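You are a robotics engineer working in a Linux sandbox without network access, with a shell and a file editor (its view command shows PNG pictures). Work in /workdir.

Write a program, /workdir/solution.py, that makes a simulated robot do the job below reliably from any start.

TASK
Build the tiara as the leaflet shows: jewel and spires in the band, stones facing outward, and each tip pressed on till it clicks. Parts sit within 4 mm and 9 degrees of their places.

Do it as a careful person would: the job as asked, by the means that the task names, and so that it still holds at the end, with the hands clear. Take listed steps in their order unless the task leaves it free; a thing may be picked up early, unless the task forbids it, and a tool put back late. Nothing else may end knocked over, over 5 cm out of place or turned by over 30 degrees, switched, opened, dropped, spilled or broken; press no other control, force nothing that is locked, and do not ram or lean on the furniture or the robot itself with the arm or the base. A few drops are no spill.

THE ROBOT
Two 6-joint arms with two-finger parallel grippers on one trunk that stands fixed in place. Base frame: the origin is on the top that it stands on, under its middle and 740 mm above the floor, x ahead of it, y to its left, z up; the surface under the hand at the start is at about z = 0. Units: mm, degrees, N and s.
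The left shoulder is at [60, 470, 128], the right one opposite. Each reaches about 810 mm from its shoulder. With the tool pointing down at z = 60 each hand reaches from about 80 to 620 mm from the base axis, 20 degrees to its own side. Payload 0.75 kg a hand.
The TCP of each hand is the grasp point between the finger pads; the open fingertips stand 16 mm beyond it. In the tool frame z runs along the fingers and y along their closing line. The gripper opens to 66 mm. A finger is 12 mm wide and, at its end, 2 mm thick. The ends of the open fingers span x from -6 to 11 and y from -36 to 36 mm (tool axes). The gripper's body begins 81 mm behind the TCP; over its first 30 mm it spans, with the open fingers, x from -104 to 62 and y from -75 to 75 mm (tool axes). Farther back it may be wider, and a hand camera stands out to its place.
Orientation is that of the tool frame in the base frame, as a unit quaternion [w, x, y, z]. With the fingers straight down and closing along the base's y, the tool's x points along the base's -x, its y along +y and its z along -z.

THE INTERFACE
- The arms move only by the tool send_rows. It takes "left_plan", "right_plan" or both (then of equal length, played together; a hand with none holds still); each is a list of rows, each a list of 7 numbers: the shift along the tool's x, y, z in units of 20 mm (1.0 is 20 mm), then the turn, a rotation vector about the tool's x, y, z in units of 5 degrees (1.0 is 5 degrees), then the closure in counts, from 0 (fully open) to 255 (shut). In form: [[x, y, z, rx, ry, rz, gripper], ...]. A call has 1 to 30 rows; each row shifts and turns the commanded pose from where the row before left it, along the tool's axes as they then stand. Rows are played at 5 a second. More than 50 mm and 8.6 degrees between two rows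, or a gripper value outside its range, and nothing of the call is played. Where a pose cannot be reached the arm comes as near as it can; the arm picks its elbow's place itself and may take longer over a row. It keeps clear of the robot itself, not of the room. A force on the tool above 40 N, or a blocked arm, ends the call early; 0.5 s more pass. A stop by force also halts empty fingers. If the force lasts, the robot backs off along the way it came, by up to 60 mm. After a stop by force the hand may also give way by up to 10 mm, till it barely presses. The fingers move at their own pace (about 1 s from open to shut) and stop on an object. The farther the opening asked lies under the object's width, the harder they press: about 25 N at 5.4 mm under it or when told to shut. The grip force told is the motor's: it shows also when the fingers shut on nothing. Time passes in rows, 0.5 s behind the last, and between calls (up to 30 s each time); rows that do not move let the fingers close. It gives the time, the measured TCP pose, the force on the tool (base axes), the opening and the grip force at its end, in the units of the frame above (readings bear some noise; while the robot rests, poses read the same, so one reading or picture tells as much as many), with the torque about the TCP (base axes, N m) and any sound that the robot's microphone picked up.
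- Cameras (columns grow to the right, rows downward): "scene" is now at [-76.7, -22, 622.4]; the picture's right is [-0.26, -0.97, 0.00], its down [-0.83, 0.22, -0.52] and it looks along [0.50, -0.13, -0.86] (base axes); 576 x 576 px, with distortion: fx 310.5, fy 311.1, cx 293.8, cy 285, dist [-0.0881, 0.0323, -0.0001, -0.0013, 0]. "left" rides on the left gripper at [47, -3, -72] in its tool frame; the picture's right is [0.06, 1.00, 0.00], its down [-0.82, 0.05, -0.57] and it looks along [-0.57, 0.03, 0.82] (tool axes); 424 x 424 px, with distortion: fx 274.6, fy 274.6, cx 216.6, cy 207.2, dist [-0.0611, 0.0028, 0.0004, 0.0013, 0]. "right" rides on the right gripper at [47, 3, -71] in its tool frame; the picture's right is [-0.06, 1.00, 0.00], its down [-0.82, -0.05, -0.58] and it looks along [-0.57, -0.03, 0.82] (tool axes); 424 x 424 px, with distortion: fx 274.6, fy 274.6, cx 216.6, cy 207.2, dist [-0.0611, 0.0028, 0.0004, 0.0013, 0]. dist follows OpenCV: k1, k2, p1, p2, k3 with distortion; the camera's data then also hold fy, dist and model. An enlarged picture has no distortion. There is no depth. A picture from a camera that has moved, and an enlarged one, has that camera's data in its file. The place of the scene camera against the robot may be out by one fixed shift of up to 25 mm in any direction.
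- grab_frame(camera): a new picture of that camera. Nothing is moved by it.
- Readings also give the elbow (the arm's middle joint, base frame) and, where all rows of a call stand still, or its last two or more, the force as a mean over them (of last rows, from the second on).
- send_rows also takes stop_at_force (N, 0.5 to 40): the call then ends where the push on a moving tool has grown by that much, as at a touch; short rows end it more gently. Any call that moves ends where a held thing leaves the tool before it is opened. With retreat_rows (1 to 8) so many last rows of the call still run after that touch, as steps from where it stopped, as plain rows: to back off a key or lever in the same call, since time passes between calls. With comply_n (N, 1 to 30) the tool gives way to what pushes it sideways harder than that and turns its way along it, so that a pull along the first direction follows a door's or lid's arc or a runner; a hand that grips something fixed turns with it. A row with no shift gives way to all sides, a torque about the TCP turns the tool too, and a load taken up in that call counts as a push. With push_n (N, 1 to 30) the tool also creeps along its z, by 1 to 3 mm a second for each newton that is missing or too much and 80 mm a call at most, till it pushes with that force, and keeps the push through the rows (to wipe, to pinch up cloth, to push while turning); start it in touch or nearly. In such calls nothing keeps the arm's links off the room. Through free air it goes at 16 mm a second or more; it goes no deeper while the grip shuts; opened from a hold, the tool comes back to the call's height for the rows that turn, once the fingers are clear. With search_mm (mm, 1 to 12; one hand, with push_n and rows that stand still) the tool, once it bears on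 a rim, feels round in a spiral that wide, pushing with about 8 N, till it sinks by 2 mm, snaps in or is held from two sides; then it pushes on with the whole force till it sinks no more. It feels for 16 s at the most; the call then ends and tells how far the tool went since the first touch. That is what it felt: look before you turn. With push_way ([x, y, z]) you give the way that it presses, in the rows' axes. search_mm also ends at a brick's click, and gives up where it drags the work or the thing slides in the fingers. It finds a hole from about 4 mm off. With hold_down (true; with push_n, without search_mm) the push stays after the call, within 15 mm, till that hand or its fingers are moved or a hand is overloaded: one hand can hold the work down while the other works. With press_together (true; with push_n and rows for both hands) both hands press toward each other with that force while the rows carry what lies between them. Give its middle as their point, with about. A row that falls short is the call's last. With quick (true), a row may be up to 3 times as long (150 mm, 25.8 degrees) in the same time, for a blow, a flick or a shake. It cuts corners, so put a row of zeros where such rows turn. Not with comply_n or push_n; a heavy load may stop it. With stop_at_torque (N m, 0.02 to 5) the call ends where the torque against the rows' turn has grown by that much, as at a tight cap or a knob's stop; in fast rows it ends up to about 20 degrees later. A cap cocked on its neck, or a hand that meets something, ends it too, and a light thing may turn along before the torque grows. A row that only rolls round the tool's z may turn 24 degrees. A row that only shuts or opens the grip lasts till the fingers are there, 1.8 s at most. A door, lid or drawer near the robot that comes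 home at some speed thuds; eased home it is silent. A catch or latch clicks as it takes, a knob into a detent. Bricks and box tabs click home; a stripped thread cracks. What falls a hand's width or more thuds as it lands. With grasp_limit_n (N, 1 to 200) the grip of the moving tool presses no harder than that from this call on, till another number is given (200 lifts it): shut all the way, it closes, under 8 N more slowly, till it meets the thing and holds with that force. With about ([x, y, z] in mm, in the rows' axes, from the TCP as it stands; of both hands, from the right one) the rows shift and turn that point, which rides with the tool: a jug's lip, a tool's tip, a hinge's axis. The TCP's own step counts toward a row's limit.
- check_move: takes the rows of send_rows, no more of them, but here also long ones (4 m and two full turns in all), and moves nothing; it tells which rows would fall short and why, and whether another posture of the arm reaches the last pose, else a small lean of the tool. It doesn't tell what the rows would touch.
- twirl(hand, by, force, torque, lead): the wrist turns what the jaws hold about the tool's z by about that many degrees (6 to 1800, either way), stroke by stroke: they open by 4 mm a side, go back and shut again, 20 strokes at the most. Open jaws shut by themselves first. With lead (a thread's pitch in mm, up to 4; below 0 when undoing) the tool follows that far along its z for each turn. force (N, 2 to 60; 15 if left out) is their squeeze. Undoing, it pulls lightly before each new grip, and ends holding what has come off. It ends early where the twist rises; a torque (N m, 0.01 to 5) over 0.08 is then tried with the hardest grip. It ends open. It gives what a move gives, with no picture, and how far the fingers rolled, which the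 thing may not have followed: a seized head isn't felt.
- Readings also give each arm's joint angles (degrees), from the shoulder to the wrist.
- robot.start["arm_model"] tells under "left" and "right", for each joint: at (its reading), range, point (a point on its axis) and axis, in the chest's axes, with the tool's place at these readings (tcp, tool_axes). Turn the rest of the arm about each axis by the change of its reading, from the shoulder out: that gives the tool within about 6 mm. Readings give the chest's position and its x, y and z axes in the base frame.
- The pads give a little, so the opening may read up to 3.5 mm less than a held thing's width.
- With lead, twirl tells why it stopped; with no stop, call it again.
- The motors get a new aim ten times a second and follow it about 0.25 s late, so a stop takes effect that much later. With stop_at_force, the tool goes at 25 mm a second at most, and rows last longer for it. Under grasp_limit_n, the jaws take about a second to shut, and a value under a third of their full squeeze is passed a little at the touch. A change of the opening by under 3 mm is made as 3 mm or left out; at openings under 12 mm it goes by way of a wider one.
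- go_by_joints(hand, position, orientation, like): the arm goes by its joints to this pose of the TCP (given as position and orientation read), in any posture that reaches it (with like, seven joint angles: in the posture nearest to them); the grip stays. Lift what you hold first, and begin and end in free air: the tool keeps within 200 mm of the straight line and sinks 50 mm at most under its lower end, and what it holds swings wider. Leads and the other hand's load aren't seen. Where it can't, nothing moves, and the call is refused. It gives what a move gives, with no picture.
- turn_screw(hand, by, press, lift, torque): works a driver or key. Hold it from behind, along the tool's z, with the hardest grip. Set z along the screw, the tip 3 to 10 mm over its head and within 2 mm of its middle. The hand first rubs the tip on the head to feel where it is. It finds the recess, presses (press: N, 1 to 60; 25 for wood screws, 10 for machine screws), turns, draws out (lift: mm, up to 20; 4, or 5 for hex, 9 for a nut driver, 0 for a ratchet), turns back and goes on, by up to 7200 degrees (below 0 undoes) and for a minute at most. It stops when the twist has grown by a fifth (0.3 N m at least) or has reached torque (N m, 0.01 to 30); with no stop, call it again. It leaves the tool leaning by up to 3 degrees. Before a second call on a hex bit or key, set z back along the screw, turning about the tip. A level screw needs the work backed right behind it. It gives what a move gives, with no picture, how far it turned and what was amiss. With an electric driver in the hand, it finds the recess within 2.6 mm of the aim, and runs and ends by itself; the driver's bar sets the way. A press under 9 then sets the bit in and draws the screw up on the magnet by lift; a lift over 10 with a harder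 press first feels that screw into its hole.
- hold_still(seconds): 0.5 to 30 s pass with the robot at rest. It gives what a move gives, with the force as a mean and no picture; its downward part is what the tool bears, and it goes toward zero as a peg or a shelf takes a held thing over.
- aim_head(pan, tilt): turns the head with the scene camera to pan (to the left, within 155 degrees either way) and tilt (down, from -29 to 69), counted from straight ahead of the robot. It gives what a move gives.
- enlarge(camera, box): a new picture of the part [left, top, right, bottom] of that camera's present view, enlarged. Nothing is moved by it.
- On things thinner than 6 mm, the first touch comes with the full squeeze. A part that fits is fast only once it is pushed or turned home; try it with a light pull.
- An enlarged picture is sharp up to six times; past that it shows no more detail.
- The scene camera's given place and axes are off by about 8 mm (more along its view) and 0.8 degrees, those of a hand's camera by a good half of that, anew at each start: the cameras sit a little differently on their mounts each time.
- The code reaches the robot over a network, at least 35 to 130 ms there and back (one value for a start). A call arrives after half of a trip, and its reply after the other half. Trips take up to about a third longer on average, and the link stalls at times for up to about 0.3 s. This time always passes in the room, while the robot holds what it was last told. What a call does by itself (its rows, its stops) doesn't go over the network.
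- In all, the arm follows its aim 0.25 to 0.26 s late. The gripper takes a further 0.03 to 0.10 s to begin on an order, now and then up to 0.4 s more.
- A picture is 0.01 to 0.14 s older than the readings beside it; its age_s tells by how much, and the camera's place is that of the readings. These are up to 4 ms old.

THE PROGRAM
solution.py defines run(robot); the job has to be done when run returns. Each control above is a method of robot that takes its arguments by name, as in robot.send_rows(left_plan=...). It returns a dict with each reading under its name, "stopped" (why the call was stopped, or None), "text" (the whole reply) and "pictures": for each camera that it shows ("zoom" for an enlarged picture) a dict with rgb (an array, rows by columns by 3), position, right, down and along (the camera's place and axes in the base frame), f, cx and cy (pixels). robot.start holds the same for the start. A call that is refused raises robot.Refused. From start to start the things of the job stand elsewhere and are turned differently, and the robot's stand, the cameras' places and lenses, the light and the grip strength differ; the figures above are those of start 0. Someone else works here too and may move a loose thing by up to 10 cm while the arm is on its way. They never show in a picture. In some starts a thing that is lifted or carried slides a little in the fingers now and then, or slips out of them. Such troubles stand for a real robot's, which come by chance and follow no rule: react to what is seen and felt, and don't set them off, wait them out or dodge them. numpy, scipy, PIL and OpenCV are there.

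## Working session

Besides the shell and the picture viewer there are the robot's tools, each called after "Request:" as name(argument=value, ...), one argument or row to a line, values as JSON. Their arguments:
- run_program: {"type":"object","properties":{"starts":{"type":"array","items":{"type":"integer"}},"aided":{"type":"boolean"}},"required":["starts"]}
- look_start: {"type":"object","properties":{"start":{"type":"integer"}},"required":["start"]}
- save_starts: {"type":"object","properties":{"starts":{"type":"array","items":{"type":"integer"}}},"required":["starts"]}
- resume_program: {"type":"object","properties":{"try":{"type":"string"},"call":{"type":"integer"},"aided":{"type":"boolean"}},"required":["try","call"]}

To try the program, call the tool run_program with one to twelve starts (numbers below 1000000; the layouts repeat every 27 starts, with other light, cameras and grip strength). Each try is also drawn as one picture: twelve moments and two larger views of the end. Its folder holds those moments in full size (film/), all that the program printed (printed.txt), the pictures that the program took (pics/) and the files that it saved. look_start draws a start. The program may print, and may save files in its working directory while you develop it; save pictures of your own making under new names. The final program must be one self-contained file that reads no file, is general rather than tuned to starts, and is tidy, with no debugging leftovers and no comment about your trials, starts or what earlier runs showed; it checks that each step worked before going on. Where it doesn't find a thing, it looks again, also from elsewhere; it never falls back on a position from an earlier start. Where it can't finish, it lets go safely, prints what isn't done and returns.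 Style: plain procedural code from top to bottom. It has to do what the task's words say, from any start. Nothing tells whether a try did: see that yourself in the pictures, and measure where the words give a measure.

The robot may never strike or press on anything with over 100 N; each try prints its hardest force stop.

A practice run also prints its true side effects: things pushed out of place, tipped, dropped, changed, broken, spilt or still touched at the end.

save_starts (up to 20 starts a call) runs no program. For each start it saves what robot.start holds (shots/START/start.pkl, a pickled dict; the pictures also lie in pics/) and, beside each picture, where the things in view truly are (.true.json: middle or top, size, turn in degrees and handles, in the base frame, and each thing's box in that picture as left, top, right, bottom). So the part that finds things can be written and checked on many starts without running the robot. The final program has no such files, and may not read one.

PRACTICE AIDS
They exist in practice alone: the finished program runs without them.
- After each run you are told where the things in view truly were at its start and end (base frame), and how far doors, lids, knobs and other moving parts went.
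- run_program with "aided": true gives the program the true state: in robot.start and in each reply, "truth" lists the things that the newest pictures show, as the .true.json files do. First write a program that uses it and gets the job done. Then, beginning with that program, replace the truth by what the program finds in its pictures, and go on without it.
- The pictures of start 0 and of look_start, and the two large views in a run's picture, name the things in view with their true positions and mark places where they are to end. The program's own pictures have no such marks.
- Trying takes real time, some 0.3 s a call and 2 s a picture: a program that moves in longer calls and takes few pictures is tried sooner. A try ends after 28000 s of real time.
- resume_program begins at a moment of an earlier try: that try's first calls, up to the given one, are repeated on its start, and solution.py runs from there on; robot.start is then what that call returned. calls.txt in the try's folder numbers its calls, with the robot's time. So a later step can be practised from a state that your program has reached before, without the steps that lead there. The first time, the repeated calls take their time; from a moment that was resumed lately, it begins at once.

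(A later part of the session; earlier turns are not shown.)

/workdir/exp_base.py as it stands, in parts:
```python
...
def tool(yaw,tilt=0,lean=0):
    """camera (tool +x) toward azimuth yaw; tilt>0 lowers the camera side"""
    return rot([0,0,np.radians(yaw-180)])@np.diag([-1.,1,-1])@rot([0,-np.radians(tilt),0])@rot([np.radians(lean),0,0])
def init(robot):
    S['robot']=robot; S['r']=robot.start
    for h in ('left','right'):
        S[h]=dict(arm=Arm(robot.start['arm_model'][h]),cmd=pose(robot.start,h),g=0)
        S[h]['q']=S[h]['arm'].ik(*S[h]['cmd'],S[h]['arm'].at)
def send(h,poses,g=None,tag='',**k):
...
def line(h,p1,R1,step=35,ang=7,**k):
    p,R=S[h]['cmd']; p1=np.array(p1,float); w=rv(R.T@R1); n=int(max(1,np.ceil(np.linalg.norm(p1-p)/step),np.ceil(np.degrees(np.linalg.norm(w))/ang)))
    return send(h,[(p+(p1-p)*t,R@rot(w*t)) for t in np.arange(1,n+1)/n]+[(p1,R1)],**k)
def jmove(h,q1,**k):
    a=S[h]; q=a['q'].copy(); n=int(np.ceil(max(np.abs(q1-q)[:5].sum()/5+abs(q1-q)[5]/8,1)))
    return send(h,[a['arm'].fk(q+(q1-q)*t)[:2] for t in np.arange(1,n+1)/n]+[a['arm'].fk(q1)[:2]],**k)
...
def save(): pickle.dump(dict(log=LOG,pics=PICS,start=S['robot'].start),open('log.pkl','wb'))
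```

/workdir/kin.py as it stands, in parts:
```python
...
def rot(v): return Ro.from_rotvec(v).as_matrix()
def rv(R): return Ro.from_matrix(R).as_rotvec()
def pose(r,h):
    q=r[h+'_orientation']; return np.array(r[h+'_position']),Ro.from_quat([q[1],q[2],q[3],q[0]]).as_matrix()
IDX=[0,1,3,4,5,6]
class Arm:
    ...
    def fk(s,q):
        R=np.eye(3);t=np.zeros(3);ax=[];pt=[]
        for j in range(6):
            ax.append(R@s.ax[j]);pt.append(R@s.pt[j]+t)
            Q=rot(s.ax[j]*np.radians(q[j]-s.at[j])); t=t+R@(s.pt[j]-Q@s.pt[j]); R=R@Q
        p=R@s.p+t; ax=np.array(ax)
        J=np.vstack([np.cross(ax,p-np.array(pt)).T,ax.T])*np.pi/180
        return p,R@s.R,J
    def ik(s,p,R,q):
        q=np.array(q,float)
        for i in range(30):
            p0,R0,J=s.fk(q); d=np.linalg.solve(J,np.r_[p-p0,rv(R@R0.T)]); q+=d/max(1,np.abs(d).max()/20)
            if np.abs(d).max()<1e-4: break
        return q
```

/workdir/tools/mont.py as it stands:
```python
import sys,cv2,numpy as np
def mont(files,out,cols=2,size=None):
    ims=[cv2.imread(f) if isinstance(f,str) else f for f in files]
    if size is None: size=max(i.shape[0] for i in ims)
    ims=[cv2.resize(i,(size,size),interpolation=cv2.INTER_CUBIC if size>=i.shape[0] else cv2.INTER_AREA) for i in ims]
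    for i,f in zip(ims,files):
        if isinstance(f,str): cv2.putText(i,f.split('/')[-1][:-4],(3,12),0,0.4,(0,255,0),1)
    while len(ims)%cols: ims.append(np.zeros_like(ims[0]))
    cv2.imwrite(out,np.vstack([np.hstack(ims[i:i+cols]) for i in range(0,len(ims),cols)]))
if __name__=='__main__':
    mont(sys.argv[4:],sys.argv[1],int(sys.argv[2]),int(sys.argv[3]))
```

```bash
cd /workdir; ls -lt --time-style=full-iso runs/*/log.pkl
```

```text
-rw-r--r-- 1 agent agent 45120238 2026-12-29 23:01:32.688426613 +0000 runs/006_start10/log.pkl
-rw-r--r-- 1 agent agent 45111703 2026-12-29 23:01:16.772425941 +0000 runs/006_start17/log.pkl
-rw-r--r-- 1 agent agent 45125695 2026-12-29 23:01:08.696425601 +0000 runs/006_start0/log.pkl
-rw-r--r-- 1 agent agent   200741 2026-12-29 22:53:32.036281746 +0000 runs/005_start0/log.pkl
```

```bash
cd /workdir; python3 - <<'EOF'
from kin import *
for s in (0,17,10):
    D=pickle.load(open(f'runs/006_start{s}/log.pkl','rb'))
    print(s,len(D['log']),len(D['pics']))
    for i,(tag,h,q,r) in enumerate(D['log']):
        if r['stopped'] or (s==0 and i<3): print(i,tag,h,'cmd',q.round(0),'at',r[h+'_joint angles'],'elb',r[h+'_elbow'],r[h+'_position'],r[h+'_force'],str(r['stopped'])[:20])
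    print('min q1',min(r['right_joint angles'][1] for _,_,_,r in D['log']),'min elbow y',min(r['right_elbow'][1] for _,_,_,r in D['log']))
EOF
```

```text
0 80 76
0  left cmd [ 25. -28. 110.   0.  97.  25.] at [24.7, -28.5, 0.0, 111.4, 0.7, 96.4, 24.8] elb [-22.2, 508.2, 420.0] [249.4, 380.4, 257.3] [4.1, -2.7, 4.1] None
1  right cmd [  8. -41. 118.   0. 103.   8.] at [28.9, -30.2, 0.0, 108.8, -0.1, 101.9, 28.8] elb [-27.1, -517.9, 417.1] [229.1, -376.8, 276.8] [-2.4, -4.4, -6.8] stopped in row 8 (ri
2  right cmd [  8. -41. 118.   0. 103.   8.] at [29.1, -30.1, 0.0, 108.7, -0.1, 101.9, 28.8] elb [-25.9, -518.0, 418.1] [229.4, -376.1, 276.8] [-2.5, -3.5, -5.5] None
14 cal right cmd [ 39. -14. 107.  -6.  86. -17.] at [63.1, -22.2, 0.0, 104.3, 2.7, 113.4, 84.4] elb [34.1, -522.1, 427.8] [136.5, -300.9, 277.2] [-0.4, -1.9, -1.5] stopped in row 24 (r
16 cal right cmd [22.  5. 98.  9. 89. 63.] at [33.3, -27.8, 0.0, 118.6, 7.0, 99.3, 120.1] elb [-13.1, -518.1, 420.9] [195.4, -352.5, 222.2] [1.4, -0.2, -3.8] stopped in row 4 (ri
17 cal right cmd [ 38. -20. 123.   3.  87.  26.] at [34.1, -27.5, 0.0, 118.5, 7.2, 99.7, 119.4] elb [-10.9, -518.1, 422.1] [193.1, -350.2, 221.4] [1.4, 1.5, 0.4] stopped in row 4 (ri
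30 cal right cmd [ 21. -22. 117.   6.  95. -69.] at [28.0, -30.8, 0.0, 115.0, 6.2, 106.0, 43.4] elb [-30.2, -518.1, 416.1] [192.1, -376.5, 250.9] [1.7, 0.0, -1.0] stopped in row 15 (r
min q1 -30.8 min elbow y -522.9
17 80 76
min q1 -40.8 min elbow y -552.9
10 80 76
26 cal right cmd [ 48. -33. 128.  -6.  76.  20.] at [50.7, -22.1, 0.0, 121.5, -4.9, 77.9, 19.4] elb [23.0, -515.0, 428.0] [229.9, -288.9, 180.8] [-0.8, -2.3, -4.7] stopped in row 27 (r
min q1 -41.0 min elbow y -515.0
```

View /workdir/runs/006_start0/film.png

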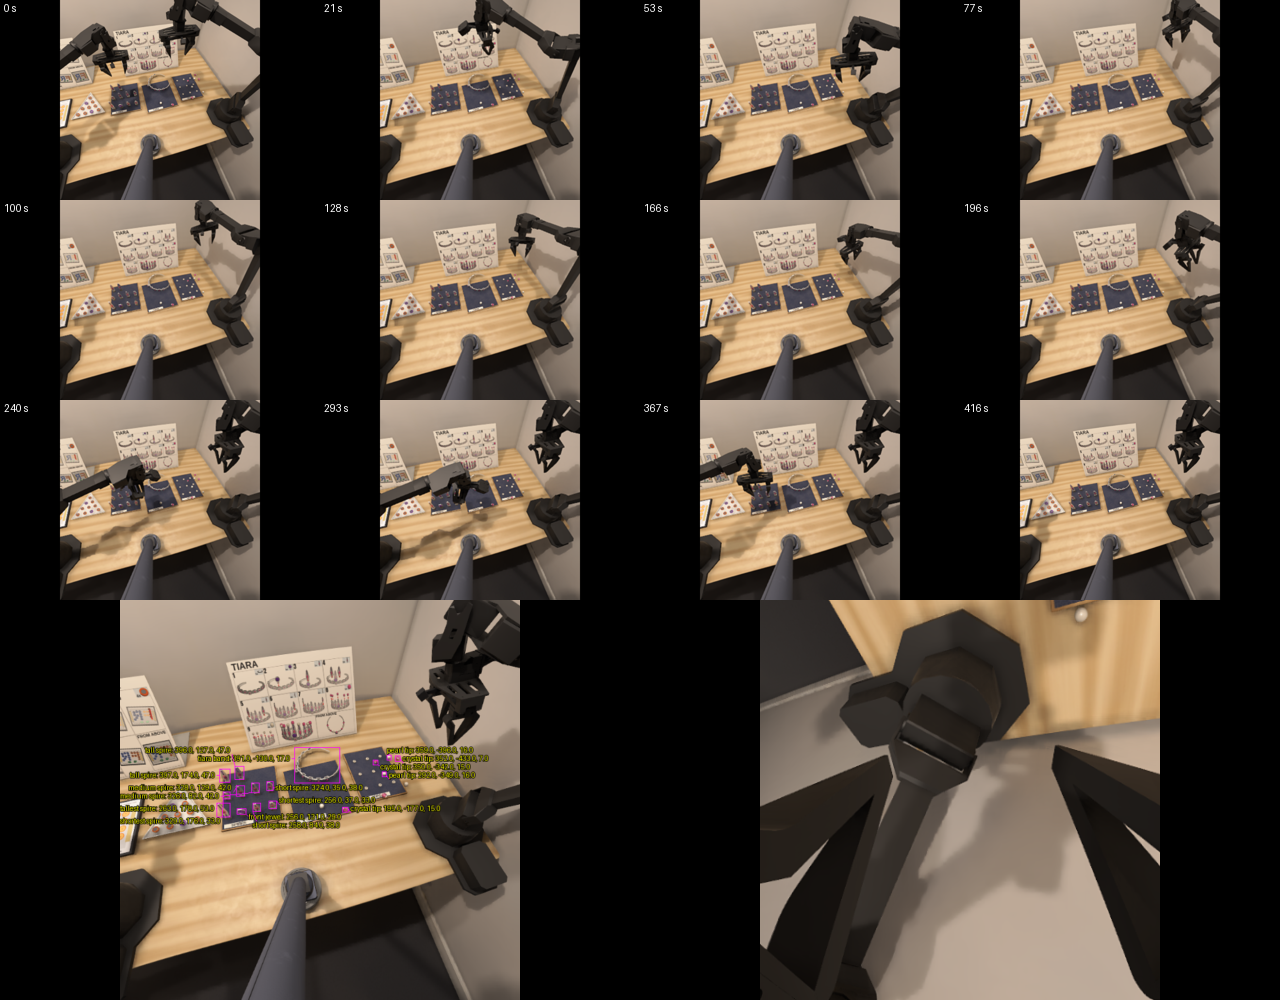

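```bash
cd /workdir
python3 - <<'EOF'
from kin import *
import sys; sys.path.insert(0,'tools')
from mont import mont
D=pickle.load(open('runs/006_start17/log.pkl','rb'))
P=D['pics']
mont([p['rgb'][:,:,::-1].copy() for p in P[1:4]+P[10:13]+P[46:52]],'v/a.png',4,380)
EOF
```

```text
(no output)
```

View /workdir/v/a.png

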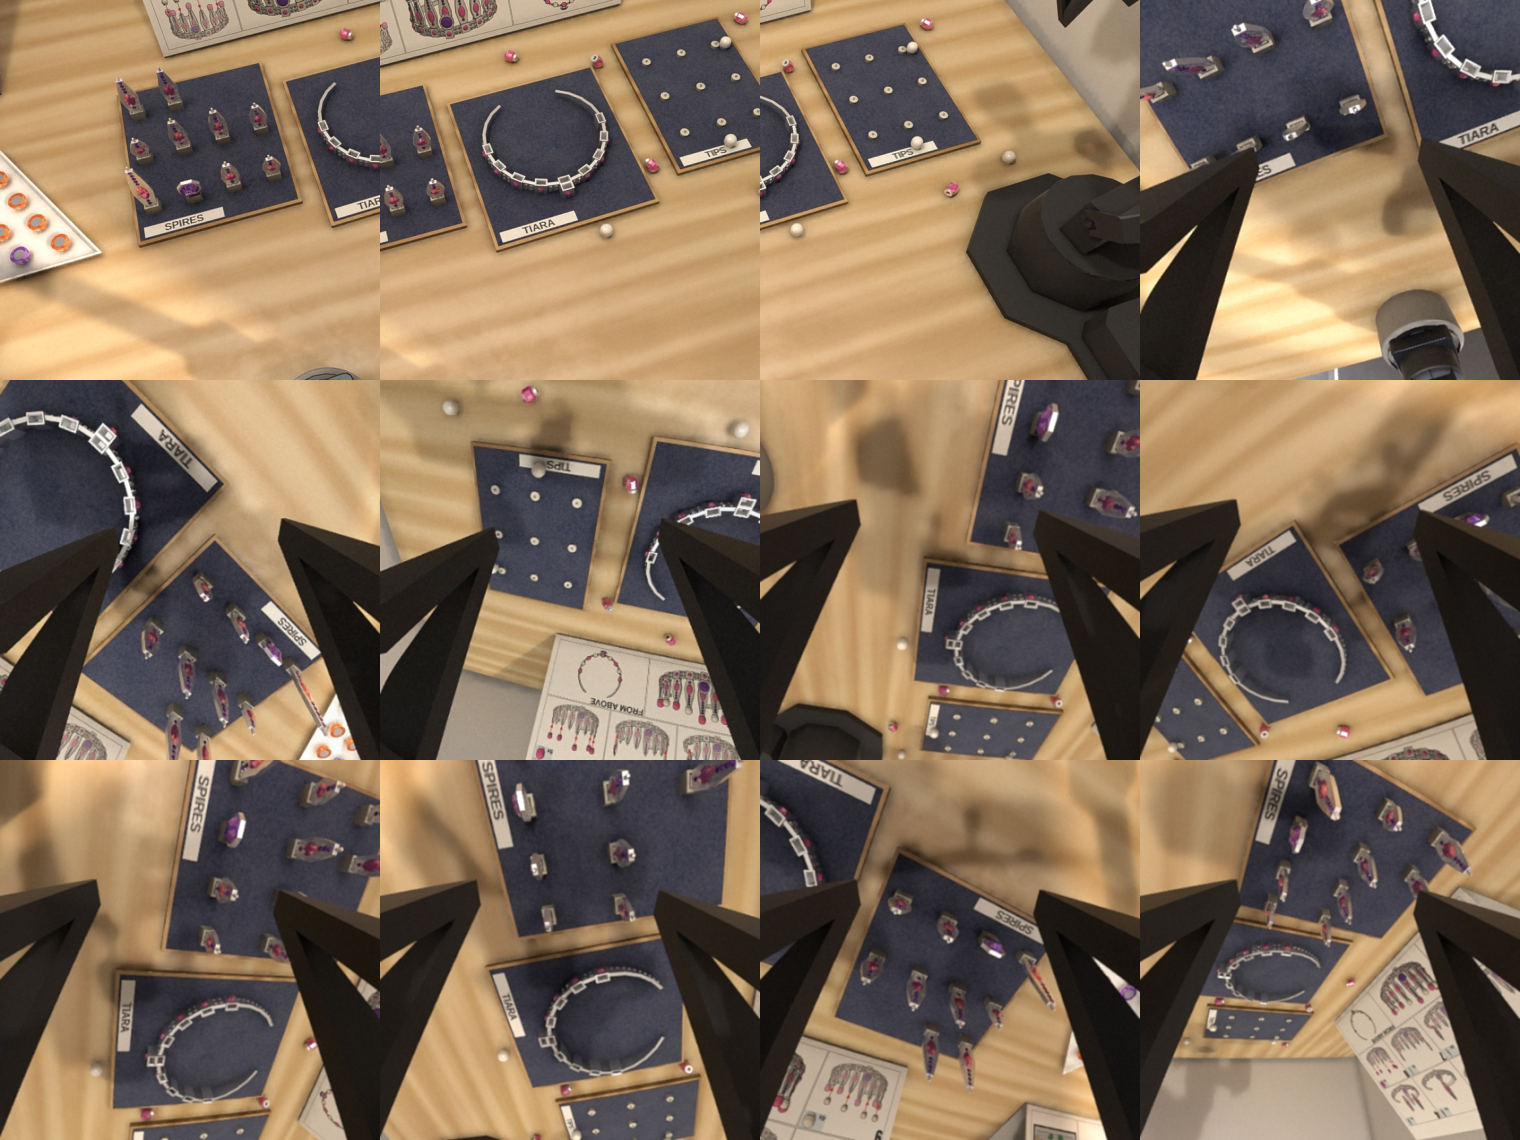

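```bash
cd /workdir; cat > cal1.py <<'EOF'
from kin import *
import cv2,sys
from scipy.ndimage import map_coordinates as mc
from scipy.optimize import least_squares
def pin(p):
    im=p['rgb']
    if 'dist' in p:
        K=np.array([[p['f'],0,p['cx']],[0,p['fy'],p['cy']],[0,0,1]]); K2=K.copy();K2[1,1]=p['f']
        im=cv2.undistort(im,K,p['dist'],None,K2)
    A=Ro.from_matrix(np.array([p['right'],p['down'],p['along']]).T).as_matrix()
    return dict(im=im,C=p['position'].copy(),A=A,f=p['f'],c=np.array([p['cx'],p['cy']]))
def proj(c,P):
    Q=(P-c['C'])@c['A']; return Q[...,:2]/Q[...,2:]*c['f']+c['c'],Q[...,2]
def back(c,uv,z):
    d=np.c_[(uv-c['c'])/c['f'],np.ones(len(uv))]@c['A'].T; return c['C']+d*((z-c['C'][2])/d[:,2])[:,None]
def felt(im):
    f=cv2.GaussianBlur(im.astype('f'),(0,0),1.0)+6; b=np.log(f[...,2]/f[...,0]); L=f.mean(2)
    w=np.percentile(b[L>80],25)
    return (b>w+0.55)&(L<130)&(L>18),(b<w+0.2)&(L>50)
def boundary(c):
    F,W=felt(c['im']); g=cv2.GaussianBlur(c['im'][...,0].astype('f'),(0,0),0.8)
    gx=cv2.Sobel(g,5,1,0)/8;gy=cv2.Sobel(g,5,0,1)/8
    F=cv2.morphologyEx(F.astype('u1'),cv2.MORPH_OPEN,np.ones((3,3)))
    cs,_=cv2.findContours(F,cv2.RETR_EXTERNAL,cv2.CHAIN_APPROX_NONE)
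    P=np.vstack([k[:,0] for k in cs if len(k)>60]).astype(float); n=len(g)
    P=P[(P>6).all(1)&(P<n-7).all(1)]
    s=cv2.GaussianBlur(F.astype('f'),(0,0),2.5); N=-np.c_[mc(cv2.Sobel(s,5,1,0),P.T[::-1],order=1),mc(cv2.Sobel(s,5,0,1),P.T[::-1],order=1)]; N/=np.linalg.norm(N,axis=1)[:,None]+1e-9
    t=np.arange(-2,3.01,.25); X=P[:,None]+t[None,:,None]*N[:,None]
    G=mc(gx,X.T[::-1],order=3).T*N[:,:1]+mc(gy,X.T[::-1],order=3).T*N[:,1:]
    k=G.argmax(1); ok=(k>0)&(k<len(t)-1)&(G.max(1)>8); k=np.clip(k,1,len(t)-2); i=np.arange(len(P))
    d=t[k]+.25*.5*(G[i,k-1]-G[i,k+1])/(G[i,k-1]-2*G[i,k]+G[i,k+1]-1e-9); P=P+d[:,None]*N
    ok&=mc(W.astype('f'),(P+2.5*N).T[::-1],order=1)>.4
    return P[ok],N[ok]
def mats(c):
    F,_=felt(c['im']); xs=np.arange(520,20,-1.); ys=np.arange(300,-620,-1.)
    X,Y=np.meshgrid(xs,ys,indexing='ij'); uv,_=proj(c,np.stack([X,Y,X*0+8],-1))
    T=cv2.remap(F.astype('u1')*255,uv[...,0].astype('f'),uv[...,1].astype('f'),1)>127
    n,lab,st,_=cv2.connectedComponentsWithStats(cv2.morphologyEx(T.astype('u1'),cv2.MORPH_OPEN,np.ones((3,3))))
    lab2=cv2.morphologyEx(T.astype('u1'),cv2.MORPH_CLOSE,np.ones((11,11)))
    n,lab,st,_=cv2.connectedComponentsWithStats(lab2); out=[]
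    for i in np.argsort(-st[1:,4])[:3]+1:
        (x,y),(a,b),an=cv2.minAreaRect(np.c_[X[lab==i],Y[lab==i]].astype('f'))
        if an>45: an-=90;a,b=b,a
        out.append([x,y,np.radians(an),a/2,b/2])
    return np.array(sorted(out,key=lambda m:-m[1]))
def segs(M):
    out=[]
    for x,y,a,hx,hy in M:
        K=np.array([[hx,hy],[-hx,hy],[-hx,-hy],[hx,-hy]])@rot([0,0,a])[:2,:2].T+[x,y]; K=np.c_[K,np.full(4,8.)]
        out+=[(K[i],K[(i+1)%4]) for i in range(4)]
    return np.array(out)
def moved(c,d): return dict(c,C=c['C']+d[:3],A=rot(np.radians(d[3:]))@c['A'])
def lines(c,S):
    n=np.cross(S[:,0]-c['C'],S[:,1]-c['C'])@c['A']; n/=np.linalg.norm(n[:,:2],axis=1)[:,None]; return n
def dist(c,S,P): return np.c_[P-c['c'],np.full(len(P),c['f'])]@lines(c,S).T
def assoc(c,S,P,N,tol):
    D=dist(c,S,P); n=lines(c,S); B=back(c,P,8); e=S[:,1]-S[:,0]; L=np.linalg.norm(e,axis=1)
    t=((B[:,None]-S[None,:,0])*e).sum(2)/L
    cost=np.abs(D)+1e3*((N@n[:,:2].T<.85)|(t<-tol)|(t>L+tol)); k=cost.argmin(1); return k,cost.min(1)
def fitcam(c,S,P,N,d=np.zeros(6),tols=(50,30,15,8,4,2,1.5)):
    for tol in tols:
        k,e=assoc(moved(c,d),S,P,N,tol); ok=e<tol
        f=lambda d:np.r_[dist(moved(c,d),S,P[ok])[np.arange(ok.sum()),k[ok]]/tol*3,d/[10,10,10,3,3,3]]
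        d=least_squares(f,d,loss='soft_l1').x
    return d,k,ok
if __name__=='__main__':
  for s in (17,0,10):
    D=pickle.load(open(f'runs/006_start{s}/log.pkl','rb')); sc=pin(D['pics'][0]); M=mats(sc); print(M)
    V=[]
    for p in D['pics']:
        if p['tag']=='cal' or p['cam']=='scene':
            c=pin(p); P,N=boundary(c); V.append(dict(p=p,c=c,P=P[::2],N=N[::2],d=np.zeros(6)))
    for it in range(3):
        S=segs(M)
        for v in V: v['d'],v['k'],v['ok']=fitcam(v['c'],S,v['P'],v['N'],v['d'],(50,30,15,8,4,2.5) if it==0 else (10,4,2,1.2))
        good=[v for v in V if v['ok'].mean()>.6]
        for gn in range(3):
            H=np.zeros((15,15));b=np.zeros(15); keep=[]
            for v in good:
                P=v['P'][v['ok']];k=v['k'][v['ok']]
                def f(x): return np.r_[dist(moved(v['c'],x[:6]),segs(x[6:].reshape(3,5)),P)[np.arange(len(P)),k]/.5,x[:6]/[10,10,10,3,3,3]]
                x=np.r_[v['d'],M.ravel()]; r=f(x); J=np.array([(f(x+e*1e-5)-r)/1e-5 for e in np.eye(21)]).T; w=1/(1+r*r); w[-6:]=1
                h=J.T@(J*w[:,None]); g=J.T@(r*w); Hi=np.linalg.inv(h[:6,:6]); H+=h[6:,6:]-h[6:,:6]@Hi@h[:6,6:]; b+=g[6:]-h[6:,:6]@Hi@g[:6]; keep.append((Hi,h[:6,6:],g[:6])); v['rms']=r[:-6].std()*.5; v['H']=h[:6,:6]
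            dm=-np.linalg.solve(H,b); M=M+dm.reshape(3,5)
            for v,(Hi,h,g) in zip(good,keep): v['d']=v['d']-Hi@(g+h@dm)
    print(s,len(good),len(V),np.median([v['rms'] for v in good])); print(M)
    for v in good[:4]+good[4::4]: print(v['p']['cam'],v['d'],'%.2f %.2f'%(v['ok'].mean(),v['rms']),np.sqrt(np.diag(np.linalg.inv(v['H'])))[[0,3]]) if s==17 else 0
    for v in good: v['c'].pop('im'); v['p']={a:b for a,b in v['p'].items() if a!='rgb'}
    pickle.dump((M,good,D['start']['arm_model']),open(f'cal_{s}.pkl','wb'))
EOF
time python3 cal1.py
```

```text
[[ 358.98   -1.5    -0.01   94.96   42.01]
 [ 349.98 -184.52    0.02   63.74   61.53]
 [ 345.14 -391.6     0.11   97.14   62.43]]/workdir/cal1.py:76: RuntimeWarning: Mean of empty slice.
  good=[v for v in V if v['ok'].mean()>.6]
numpy/_core/_methods.py:144: RuntimeWarning: invalid value encountered in scalar divide
  ret = ret.dtype.type(ret / rcount)
Traceback (most recent call last):
  File "/workdir/cal1.py", line 84, in <module>
    dm=-np.linalg.solve(H,b); M=M+dm.reshape(3,5)
        ~~~~~~~~~~~~~~~^^^^^
numpy.linalg.LinAlgError: Singular matrix

real	0m3.402s
user	0m3.426s
sys	0m0.212s
```

```bash
cd /workdir; python3 - <<'EOF'
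from cal1 import *
for s in range(0,27,2):
    d=pickle.load(open(f'shots/{s}/start.pkl','rb')); o=''
    for cam in ('scene','right'):
        c=pin(d['pictures'][cam]); f=cv2.GaussianBlur(c['im'].astype('f'),(0,0),1.0)+6; b=np.log(f[...,2]/f[...,0]); L=f.mean(2)
        m=(L<110)&(L>35)&(b>np.percentile(b[L>80],25)+.4)
        o+=f"{cam} wood {np.percentile(b[L>80],[10,25,50])} felt {np.percentile(b[m],[10,50,90])} L {np.percentile(L[m],[10,50,90]).round()} | "
    print(s,o)
EOF
```

```text
0 scene wood [-0.64 -0.57 -0.32] felt [-0.11 -0.05  0.04] L [ 65.  84. 102.] | right wood [-0.62 -0.54 -0.27] felt [0.05 0.1  0.14] L [55. 66. 79.] | 
2 scene wood [-0.59 -0.52 -0.32] felt [-0.06 -0.01  0.11] L [57. 70. 84.] | right wood [-0.53 -0.46 -0.19] felt [0.16 0.2  0.23] L [64. 71. 75.] | 
4 scene wood [-0.6  -0.44 -0.29] felt [-0.01  0.02  0.04] L [68. 83. 90.] | right wood [-0.59 -0.53 -0.26] felt [0.05 0.11 0.14] L [69. 84. 91.] | 
6 scene wood [-0.63 -0.56 -0.33] felt [-0.14 -0.05  0.04] L [53. 67. 84.] | right wood [-0.64 -0.57 -0.31] felt [0.04 0.08 0.12] L [55. 69. 79.] | 
8 scene wood [-0.65 -0.57 -0.33] felt [-0.15 -0.09 -0.  ] L [45. 66. 90.] | right wood [-0.55 -0.48 -0.22] felt [0.12 0.16 0.2 ] L [58. 71. 87.] | 
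10 scene wood [-0.46 -0.31 -0.18] felt [0.1  0.14 0.23] L [57. 68. 80.] | right wood [-0.56 -0.5  -0.24] felt [-0.06  0.16  0.22] L [37. 65. 85.] | 
12 scene wood [-0.48 -0.42 -0.21] felt [-0.    0.13  0.22] L [44. 75. 93.] | right wood [-0.6  -0.54 -0.41] felt [0.11 0.15 0.18] L [54. 71. 76.] | 
14 scene wood [-0.57 -0.45 -0.26] felt [-0.05 -0.03  0.07] L [50. 65. 73.] | right wood [-0.65 -0.58 -0.31] felt [0.01 0.09 0.12] L [63. 76. 81.] | 
16 scene wood [-0.51 -0.42 -0.2 ] felt [0.01 0.1  0.14] L [61. 81. 97.] | right wood [-0.54 -0.46 -0.22] felt [0.14 0.17 0.2 ] L [ 88.  94. 100.] | 
18 scene wood [-0.51 -0.43 -0.21] felt [0.01 0.11 0.17] L [55. 75. 89.] | right wood [-0.65 -0.58 -0.33] felt [0.01 0.08 0.11] L [53. 61. 65.] | 
20 scene wood [-0.49 -0.39 -0.2 ] felt [0.02 0.11 0.16] L [60. 73. 88.] | right wood [-0.56 -0.5  -0.2 ] felt [0.1  0.17 0.2 ] L [54. 64. 77.] | 
22 scene wood [-0.5  -0.42 -0.21] felt [0.01 0.14 0.2 ] L [53. 71. 80.] | right wood [-0.54 -0.48 -0.22] felt [0.14 0.2  0.22] L [65. 78. 84.] | 
24 scene wood [-0.5  -0.37 -0.17] felt [0.04 0.1  0.16] L [ 62.  81. 102.] | right wood [-0.59 -0.48 -0.24] felt [0.05 0.09 0.12] L [73. 84. 99.] | 
26 scene wood [-0.44 -0.36 -0.13] felt [0.09 0.19 0.25] L [55. 71. 89.] | right wood [-0.51 -0.44 -0.17] felt [0.16 0.22 0.25] L [50. 59. 73.] | 
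```

```bash
cd /workdir; sed -i 's/w=np.percentile(b\[L>80\],25)/w=np.percentile(b[L>80],10)/; s/(b>w+0.55)&(L<130)&(L>18),(b<w+0.2)&(L>50)/(b>w+0.45)\&(L<115)\&(L>30),(b<w+0.25)\&(L>50)/' cal1.py; time python3 cal1.py
```

```text
[[ 360.71   36.72   -0.02  102.17   87.11]
 [ 318.5  -179.5     0.    102.5    92.5 ]
 [ 348.29 -400.     -0.01  102.9    72.38]]
17 64 64 0.121377911468005
[[ 362.19   53.02   -0.03  107.23   92.09]
 [ 316.94 -164.14   -0.    107.11   97.05]
 [ 343.55 -384.32   -0.01  107.26   76.76]]
scene [-3.62 10.56  4.79  0.73  0.01 -0.3 ] 0.83 0.17 [1.59 0.14]
scene [ 3.49 14.37  6.57  0.51  0.4  -0.47] 0.90 0.08 [0.35 0.04]
scene [ 3.18 15.38  5.57  0.41  0.33 -0.49] 0.99 0.09 [0.26 0.02]
scene [ 2.48 15.06  3.73  0.38  0.22 -0.46] 0.97 0.06 [0.34 0.05]
right [ 0.98  9.12  3.97  1.06 -0.39  3.05] 0.88 0.06 [1.19 0.14]
right [-7.55  5.21  4.22  1.04 -0.52  2.89] 0.92 0.11 [0.31 0.08]
right [-4.21 -1.12  3.16  0.99 -1.52  2.88] 0.96 0.07 [0.2  0.05]
right [ 2.26  4.02  5.56  0.47 -0.7   3.26] 0.98 0.08 [0.53 0.06]
right [-2.98  2.36  2.    1.35 -1.24  2.88] 0.91 0.13 [0.32 0.05]
right [-0.62  0.09  2.08  1.72 -0.98  2.93] 0.95 0.11 [0.27 0.06]
right [-4.81  4.93  4.29  1.39 -1.86  2.34] 0.96 0.13 [0.33 0.04]
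right [-1.58 -1.08  3.48  0.91 -1.6   2.98] 0.94 0.13 [0.33 0.03]
left [ 1.14 -7.83 -4.96 -0.89 -2.09 -1.41] 0.94 0.18 [0.18 0.02]
left [ 2.35 -7.25 -3.26 -1.   -1.99 -1.5 ] 0.94 0.18 [0.14 0.03]
left [ -3.13 -10.76  -3.09  -0.99  -2.14  -1.54] 0.94 0.12 [0.2  0.03]
left [ 3.51 -7.18 -0.04  0.08 -2.6  -0.85] 0.96 0.20 [0.4  0.02]
left [ 3.69 -5.76 -2.5  -0.67 -2.37 -0.95] 0.94 0.21 [0.17 0.03]
left [-1.55  8.58 -4.75 -1.17 -2.53 -0.82] 0.86 0.06 [0.88 0.23]
left [-1.05 -9.03 -5.24 -0.78 -2.27 -0.96] 0.94 0.18 [0.27 0.1 ]
[[ 356.44  121.82   -0.04  105.09   90.95]
 [ 319.7  -103.18    0.03  105.41   96.  ]
 [ 342.   -316.      0.    105.     75.  ]]Traceback (most recent call last):
  File "/workdir/cal1.py", line 72, in <module>
    c=pin(p); P,N=boundary(c); V.append(dict(p=p,c=c,P=P[::2],N=N[::2],d=np.zeros(6)))
                  ~~~~~~~~^^^
  File "/workdir/cal1.py", line 25, in boundary
    P=np.vstack([k[:,0] for k in cs if len(k)>60]).astype(float); n=len(g)
      ~~~~~~~~~^^^^^^^^^^^^^^^^^^^^^^^^^^^^^^^^^^^
    return _nx.concatenate(arrs, 0, dtype=dtype, casting=casting)
           ~~~~~~~~~~~~~~~^^^^^^^^^^^^^^^^^^^^^^^^^^^^^^^^^^^^^^^
ValueError: need at least one array to concatenate

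real	0m6.621s
user	0m6.670s
sys	0m0.256s
```

```bash
cd /workdir; sed -i 's/P=np.vstack(\[k\[:,0\] for k in cs if len(k)>60\])/P=np.vstack([np.zeros((1,2))]+[k[:,0] for k in cs if len(k)>60])/; s/V.append(dict(p=p,c=c,P=P\[::2\],N=N\[::2\],d=np.zeros(6)))/V+=[dict(p=p,c=c,P=P[::2],N=N[::2],d=np.zeros(6))] if len(P)>150 else []/; s/if s==17 else 0/if s==99 else 0/' cal1.py; python3 cal1.py 2>&1 | tail -22
cat > cal2.py <<'EOF'
from cal1 import *
def axes(A,q):
    R=np.eye(3);t=np.zeros(3);ax=[];pt=[]
    for j in range(6):
        ax.append(R@A.ax[j]);pt.append(R@A.pt[j]+t)
        Q=rot(A.ax[j]*np.radians(q[j]-A.at[j])); t=t+R@(A.pt[j]-Q@A.pt[j]); R=R@Q
    return np.array(ax),np.array(pt),R@A.p+t,R@A.R
def col(ax,pt,C): return np.r_[np.cross(ax,C-pt)*np.pi/180,ax]
def feats(A,v,opts):
    h=v['p']['cam']; r=v['p']['r']; q=np.array(r[h+'_joint angles'])[IDX]; ax,pt,p,R=axes(A,q); C=v['c']['C']
    F={}
    for j in range(6): F['o%d'%j]=col(ax[j],pt[j],C),3
    for k in range(3): F['mt%d'%k]=np.r_[R[:,k],0,0,0],5; F['mr%d'%k]=np.r_[0,0,0,R[:,k]],.6
    if 'base' in opts:
        for k in range(3): F['bt%d'%k]=np.eye(6)[k],3; F['br%d'%k]=col(np.eye(3)[k],pt[0],C),1
    masses=[(.8,(pt[1]+pt[2])/2,1),(.32,pt[2]*.5+pt[3]*.5,2),(.41,pt[4]-ax[3]*np.sign(ax[3]@(pt[4]-pt[2]))*45,3),(.12,pt[5]*.5+pt[4]*.5,4),(.6,p-R[:,2]*95-R[:,0]*15,5)]
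    tau=np.array([sum(m*9.81*np.cross(c-pt[j],[0,0,-1])@ax[j]/1000 for m,c,l in masses if l>=j) for j in range(6)])
    e=v['p']['qc']-q
    for j in range(6):
        if 'grav' in opts and j>0: F['g%d'%j]=col(ax[j],pt[j],C)*tau[j],3
        if 'gsign' in opts and j>0: F['gs%d'%j]=col(ax[j],pt[j],C)*np.tanh(tau[j]/.03),3
        if 'dir' in opts: F['d%d'%j]=col(ax[j],pt[j],C)*np.clip(e[j]/[.3,.7,.7,.15,.15,.4][j],-1,1),3
        if 'gain' in opts: F['k%d'%j]=col(ax[j],pt[j],C)*(q[j]-[50,0,90,0,80,50][j])/100,3
        if 'harm' in opts: F['s%d'%j]=col(ax[j],pt[j],C)*np.sin(np.radians(q[j])),3;F['c%d'%j]=col(ax[j],pt[j],C)*np.cos(np.radians(q[j])),3
    return F
for s in (17,0,10):
  M,V,am=pickle.load(open(f'cal_{s}.pkl','rb')); V=[v for v in V if v['p']['cam']!='scene' and np.sqrt(np.diag(np.linalg.inv(v['H']))[:3].sum())<1.5]
  for opts in ([],['base'],['grav'],['grav','base'],['grav','dir','gsign'],['grav','gain'],['grav','harm']):
    X=[];Y=[];W=[]
    for v in V:
        h=v['p']['cam']; F=feats(Arm(am[h]),v,opts); n=len(F); x=np.zeros((6,2*n+4)); o=n*(h=='right'); x[:,o:o+n]=np.array([f[0] for f in F.values()]).T
        C=v['c']['C']; x[:,-4:]=np.array([np.eye(6)[0],np.eye(6)[1],col(np.array([0,0,1.]),np.array([300,0,0]),C),np.r_[(C-[300,0,8])/100,0,0,0]]).T
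        X.append(x);Y.append(v['d']);W.append(np.linalg.inv(np.linalg.inv(v['H'])+np.diag([.3,.3,.3,.1,.1,.1])**2))
    sg=np.r_[[f[1] for f in F.values()]*2,30,30,5,5]
    H=sum(x.T@w@x for x,w in zip(X,W))+np.diag(1/sg**2); t=np.linalg.solve(H,sum(x.T@w@y for x,w,y in zip(X,W,Y)))
    res=np.array([y-x@t for x,y in zip(X,Y)]); print(s,len(V),opts,'mad',np.median(np.abs(res),0)*1.48,'gauge',t[-4:],(M[:,3:]*2/(1+t[-1]/100)).ravel() if opts==['grav'] else '')
    if opts==['grav']:
        for o in (0,n): print('    ',' '.join('%s %.2f'%(k,x) for k,x in zip(F,t[o:o+n])))
EOF
python3 cal2.py
```

```text
[[ 360.71   36.72   -0.02  102.17   87.11]
 [ 318.5  -179.5     0.    102.5    92.5 ]
 [ 348.29 -400.     -0.01  102.9    72.38]]
17 64 64 0.121377911468005
[[ 362.19   53.02   -0.03  107.23   92.09]
 [ 316.94 -164.14   -0.    107.11   97.05]
 [ 343.55 -384.32   -0.01  107.26   76.76]]
[[ 356.44  121.82   -0.04  105.09   90.95]
 [ 319.7  -103.18    0.03  105.41   96.  ]
 [ 342.   -316.      0.    105.     75.  ]]
0 57 57 0.11186905581493317
[[ 330.27  106.36   -0.04  105.72   90.75]
 [ 292.88 -112.21    0.02  105.72   95.92]
 [ 314.01 -319.35   -0.01  106.07   76.06]]
[[ 233.92  115.64   -0.03  104.57   89.17]
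 [ 279.21 -108.29    0.01  103.59   94.43]
 [ 286.1  -320.11    0.02  103.23   73.51]]
10 64 64 0.11537800255027073
[[ 226.68  106.7    -0.03  105.68   90.67]
 [ 267.3  -112.54    0.01  105.71   95.77]
 [ 268.71 -317.33    0.01  105.91   75.84]]
17 57 [] mad [0.52 0.48 0.28 0.1  0.07 0.05] gauge [-3.6   2.44 -0.23  1.05] 
17 57 ['base'] mad [0.26 0.32 0.3  0.06 0.06 0.03] gauge [-3.09  2.4  -0.24  1.19] 
17 57 ['grav'] mad [0.48 0.48 0.33 0.09 0.07 0.04] gauge [-3.64  2.43 -0.23  1.05] [212.22 182.26 211.99 192.07 212.28 151.92]
     o0 0.61 o1 0.25 o2 -0.27 o3 -1.74 o4 -2.36 o5 -0.22 mt0 -7.08 mr0 0.06 mt1 2.82 mr1 0.28 mt2 0.65 mr2 -0.06 g1 0.01 g2 0.14 g3 -0.39 g4 -0.52 g5 -0.08
     o0 0.20 o1 0.21 o2 -0.83 o3 -0.38 o4 -1.33 o5 -2.72 mt0 2.24 mr0 0.30 mt1 -0.60 mr1 -0.24 mt2 -0.78 mr2 -0.15 g1 -0.00 g2 0.11 g3 0.07 g4 -0.18 g5 0.20
17 57 ['grav', 'base'] mad [0.28 0.3  0.29 0.06 0.06 0.03] gauge [-3.02  2.4  -0.23  1.19] 
17 57 ['grav', 'dir', 'gsign'] mad [0.48 0.49 0.31 0.09 0.07 0.05] gauge [-3.66  2.53 -0.23  1.07] 
17 57 ['grav', 'gain'] mad [0.4  0.37 0.36 0.07 0.07 0.06] gauge [-3.88  2.25 -0.21  1.  ] 
17 57 ['grav', 'harm'] mad [0.4  0.28 0.31 0.08 0.07 0.05] gauge [-3.91  2.08 -0.21  0.9 ] 
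0 34 [] mad [0.21 0.25 0.41 0.1  0.05 0.05] gauge [ 1.51 -0.   -0.49 -0.21] 
0 34 ['base'] mad [0.24 0.17 0.3  0.07 0.05 0.03] gauge [ 1.61  0.38 -0.35 -0.21] 
0 34 ['grav'] mad [0.21 0.25 0.38 0.08 0.04 0.06] gauge [ 1.94  0.3  -0.44 -0.21] [211.88 181.87 211.88 192.24 212.58 152.44]
     o0 0.44 o1 -0.24 o2 -0.12 o3 -1.43 o4 0.02 o5 2.08 mt0 -0.80 mr0 0.57 mt1 2.09 mr1 0.16 mt2 0.00 mr2 -0.10 g1 -0.00 g2 0.07 g3 0.02 g4 0.20 g5 0.40
     o0 0.98 o1 -0.13 o2 1.57 o3 -2.76 o4 0.08 o5 1.63 mt0 4.24 mr0 -0.05 mt1 -1.48 mr1 -0.10 mt2 -7.37 mr2 0.09 g1 0.04 g2 -0.39 g3 -0.59 g4 0.06 g5 0.48
0 34 ['grav', 'base'] mad [0.24 0.2  0.26 0.06 0.04 0.03] gauge [ 1.53  0.61 -0.36 -0.19] 
0 34 ['grav', 'dir', 'gsign'] mad [0.17 0.23 0.33 0.07 0.04 0.05] gauge [ 1.96  0.25 -0.44 -0.21] 
0 34 ['grav', 'gain'] mad [0.16 0.2  0.36 0.08 0.05 0.05] gauge [ 2.32  0.45 -0.41 -0.36] 
0 34 ['grav', 'harm'] mad [0.19 0.19 0.33 0.07 0.05 0.04] gauge [ 2.73  0.53 -0.37 -0.36] 
10 57 [] mad [0.5  0.38 0.47 0.12 0.09 0.07] gauge [-0.98  0.31  0.4   0.05] 
10 57 ['base'] mad [0.4  0.33 0.26 0.05 0.07 0.03] gauge [ 0.82 -0.42  0.19 -0.1 ] 
10 57 ['grav'] mad [0.56 0.43 0.41 0.08 0.07 0.08] gauge [-0.42  0.22  0.39 -0.01] [211.38 181.36 211.45 191.57 211.85 151.69]
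     o0 0.44 o1 0.15 o2 -0.66 o3 -2.19 o4 0.12 o5 0.39 mt0 -0.27 mr0 0.31 mt1 3.86 mr1 -0.17 mt2 -0.99 mr2 -0.08 g1 0.04 g2 0.22 g3 -0.08 g4 -0.42 g5 -0.65
     o0 -0.95 o1 -0.30 o2 0.29 o3 2.92 o4 -0.64 o5 -1.20 mt0 3.31 mr0 0.36 mt1 5.38 mr1 -0.15 mt2 -7.07 mr2 -0.07 g1 0.02 g2 -0.07 g3 0.02 g4 0.04 g5 0.82
10 57 ['grav', 'base'] mad [0.4  0.31 0.25 0.05 0.07 0.03] gauge [ 0.88 -0.39  0.19 -0.1 ] 
10 57 ['grav', 'dir', 'gsign'] mad [0.54 0.45 0.42 0.09 0.07 0.06] gauge [-0.47  0.32  0.39  0.02] 
10 57 ['grav', 'gain'] mad [0.38 0.35 0.39 0.08 0.07 0.04] gauge [-0.45  0.41  0.38  0.17] 
10 57 ['grav', 'harm'] mad [0.38 0.37 0.38 0.08 0.06 0.04] gauge [-0.51  0.44  0.39  0.19] 
```

```bash
cd /workdir
cat > dyn.py <<'EOF'
from kin import *
from scipy.optimize import least_squares
def axes(A,q):
    R=np.eye(3);t=np.zeros(3);ax=[];pt=[]
    for j in range(6):
        ax.append(R@A.ax[j]);pt.append(R@A.pt[j]+t)
        Q=rot(A.ax[j]*np.radians(q[j]-A.at[j])); t=t+R@(A.pt[j]-Q@A.pt[j]); R=R@Q
    return np.array(ax),np.array(pt),R@A.p+t,R@A.R
def grav(A,q):
    ax,pt,p,R=axes(A,q)
    masses=[(.8,(pt[1]+pt[2])/2,1),(.32,pt[2]*.5+pt[3]*.5,2),(.41,pt[4]-ax[3]*np.sign(ax[3]@(pt[4]-pt[2]))*45,3),(.12,pt[5]*.5+pt[4]*.5,4),(.6,p-R[:,2]*95-R[:,0]*15,5)]
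    return np.array([sum(m*9.81*np.cross(c-pt[j],[0,0,-1])@ax[j]/1000 for m,c,l in masses if l>=j) for j in range(6)])
if __name__=='__main__':
  for s,h in ((17,'right'),(17,'left'),(0,'left'),(10,'left')):
    D=pickle.load(open(f'runs/006_start{s}/log.pkl','rb')); A=Arm(D['start']['arm_model'][h]); L=[l for l in D['log'] if l[1]==h]
    Q=np.array([np.array(l[3][h+'_joint angles'])[IDX] for l in L])
    print(s,h,'fk resid',np.std([A.fk(q)[0]-l[3][h+'_position'] for q,l in zip(Q,L)],0),np.mean([A.fk(q)[0]-l[3][h+'_position'] for q,l in zip(Q,L)],0))
    T=np.array([A.fk(q)[2].T@np.r_[np.array(l[3][h+'_force'])/1000,l[3][h+'_moment']]*180/np.pi for q,l in zip(Q,L)]); G=np.array([grav(A,q) for q in Q])
    def E(x):
        out=[]
        for l in L:
            p,R,_=A.fk(l[2]); out.append(A.ik(p+R@x[:3],R@rot(np.radians(x[3:6])),l[2]))
        return np.array(out)-Q
    def f(x): return (E(x)+T*x[6:12]+G*x[12:18]).ravel()
    r=least_squares(f,np.zeros(18),loss='soft_l1',f_scale=.1); x=r.x
    print('  offset',x[:6],'deg/Nm',x[6:12],'grav',x[12:],'\n  res',f(x).reshape(-1,6).std(0),'tau',np.abs(T).mean(0),'E sd',E(x).std(0),'Gsd',G.std(0))
EOF
python3 dyn.py
```

```text
17 right fk resid [0.23 0.25 0.24] [ 0.03 -0.07  0.04]
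  offset [ 0.52 -0.71 -0.55  0.31  0.21  0.07] deg/Nm [ 0.26 -0.6   0.2  -0.38 -0.    2.27] grav [12.88  0.12  0.07  0.52 -0.05 -0.03] 
  res [0.22 0.36 0.22 0.32 0.51 0.22] tau [0.3  0.44 2.43 0.19 1.42 0.1 ] E sd [0.25 0.48 0.57 0.31 0.51 0.32] Gsd [0.   2.16 0.1  0.1  0.1  0.01]
17 left fk resid [0.3  0.18 0.21] [0.08 0.   0.07]
  offset [-1.34  1.4   0.02 -0.5  -0.2  -0.31] deg/Nm [ 0.32 -0.48  0.14 -1.12  0.01  2.61] grav [-23.72   0.16   0.14   4.25  -1.7    5.29] 
  res [0.23 0.58 0.41 0.46 0.49 0.21] tau [0.37 0.64 2.3  0.12 1.64 0.09] E sd [0.23 0.71 0.5  0.52 0.49 0.32] Gsd [0.   2.05 0.1  0.08 0.09 0.01]
0 left fk resid [0.24 0.2  0.29] [-0.04 -0.01 -0.08]
  offset [-2.3   1.19  0.76 -0.04 -0.29 -0.06] deg/Nm [ 0.14 -0.35  0.16 -0.3  -0.01  2.68] grav [-52.22   0.07   0.19  -0.89  -1.63   2.67] 
  res [0.27 0.61 0.68 0.49 0.33 0.29] tau [0.4  0.75 2.5  0.17 1.69 0.11] E sd [0.29 0.67 0.71 0.49 0.35 0.42] Gsd [0.   2.05 0.1  0.08 0.09 0.01]
10 left fk resid [0.25 0.19 0.2 ] [ 0.02 -0.01 -0.02]
  offset [-1.07  0.2   0.77 -0.03 -0.14 -0.07] deg/Nm [ 0.15 -0.52  0.13  0.03 -0.01  3.22] grav [41.2   0.03  0.15  0.16 -0.19 -8.17] 
  res [0.43 0.58 0.28 0.43 0.21 0.42] tau [0.38 0.75 2.62 0.16 1.78 0.1 ] E sd [0.45 0.6  0.48 0.43 0.21 0.56] Gsd [0.   2.04 0.1  0.08 0.09 0.01]
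```

```bash
cd /workdir; cat >> exp_base.py <<'EOF'
def joints(A,r,h):
    q=np.array(r[h+'_joint angles'])[IDX]; p,R=pose(r,h); p0,R0,J=A.fk(q)
    Q0=rot(A.ax[0]*np.radians(q[0]-A.at[0])); Q1=rot(A.ax[1]*np.radians(q[1]-A.at[1])); el=A.pt[1]+Q0@Q1@(A.pt[2]-A.pt[1])
    Je=np.zeros((3,6)); Je[:,0]=np.cross(A.ax[0],el-A.pt[1])*np.pi/180; Je[:,1]=np.cross(Q0@A.ax[1],el-A.pt[1])*np.pi/180
    X=np.vstack([np.eye(6)/.035,J[:3]/.08,J[3:]/.0007,Je/.1]); y=np.r_[np.zeros(6),(p-p0)/.08,rv(R@R0.T)/.0007,(np.array(r[h+'_elbow'])-el)/.1]
    return q+np.linalg.lstsq(X,y,rcond=None)[0]
def qsend(h,qs,**k):
    a=S[h]; r=send(h,[a['arm'].fk(q)[:2] for q in qs],**k); return joints(a['arm'],r,h)
EOF
cat > e3.py <<'EOF'
def run(robot):
    init(robot); rg=np.random.default_rng(1); OUT=[]
    line('left',[300,380,260],tool(180)); h='right'; a=S[h]; A=a['arm']; W=np.array([.3,.7,.7,.15,.15,.4])
    for p,R in (([300,-200,180],tool(180)),([260,-100,170],tool(-60,35)),([300,60,200],tool(-90,35)),([300,-300,170],tool(30,-30))):
        q0=A.ik(np.array(p),R,[50,0,90,0,80,50 if R[0,0]<0 else -60]); jmove(h,q0); print(q0)
        for n in range(3):
            q=qsend(h,[q0+W*(-1)**(i//2)*2.5*.7**(i//2) for i in range(14)]+[q0],tag='dither'); print('dith',q-q0)
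        b=q0-q
        for n in range(36):
            e=W*rg.uniform(-2.2,2.2,6); mode=n%3
            c=q+b+e
            if mode==0: q1=qsend(h,[c])
            if mode==1: q1=qsend(h,[a['q']+(c-a['q'])*t for t in (.25,.5,.75,1,1,1)])
            if mode==2: q1=qsend(h,[a['q']+(c-a['q'])*t for t in np.r_[np.arange(1,13)/12,1,1,1,1,1,1]])
            q2=qsend(h,[q1+b]) if n%2 else qsend(h,[a['q']+(q1+b-a['q'])*t for t in np.arange(1,7)/6])
            OUT.append((q0,b,mode,e,q,q1,q2)); q=q2
            if np.abs(q-q0).max()>2.5: q=qsend(h,[q0+W*(-1)**(i//2)*2.5*.7**(i//2) for i in range(14)]+[q0])
    pickle.dump(OUT,open('out.pkl','wb')); save()
EOF
cat kin.py exp_base.py e3.py > solution.py
```

```text
(no output)
```

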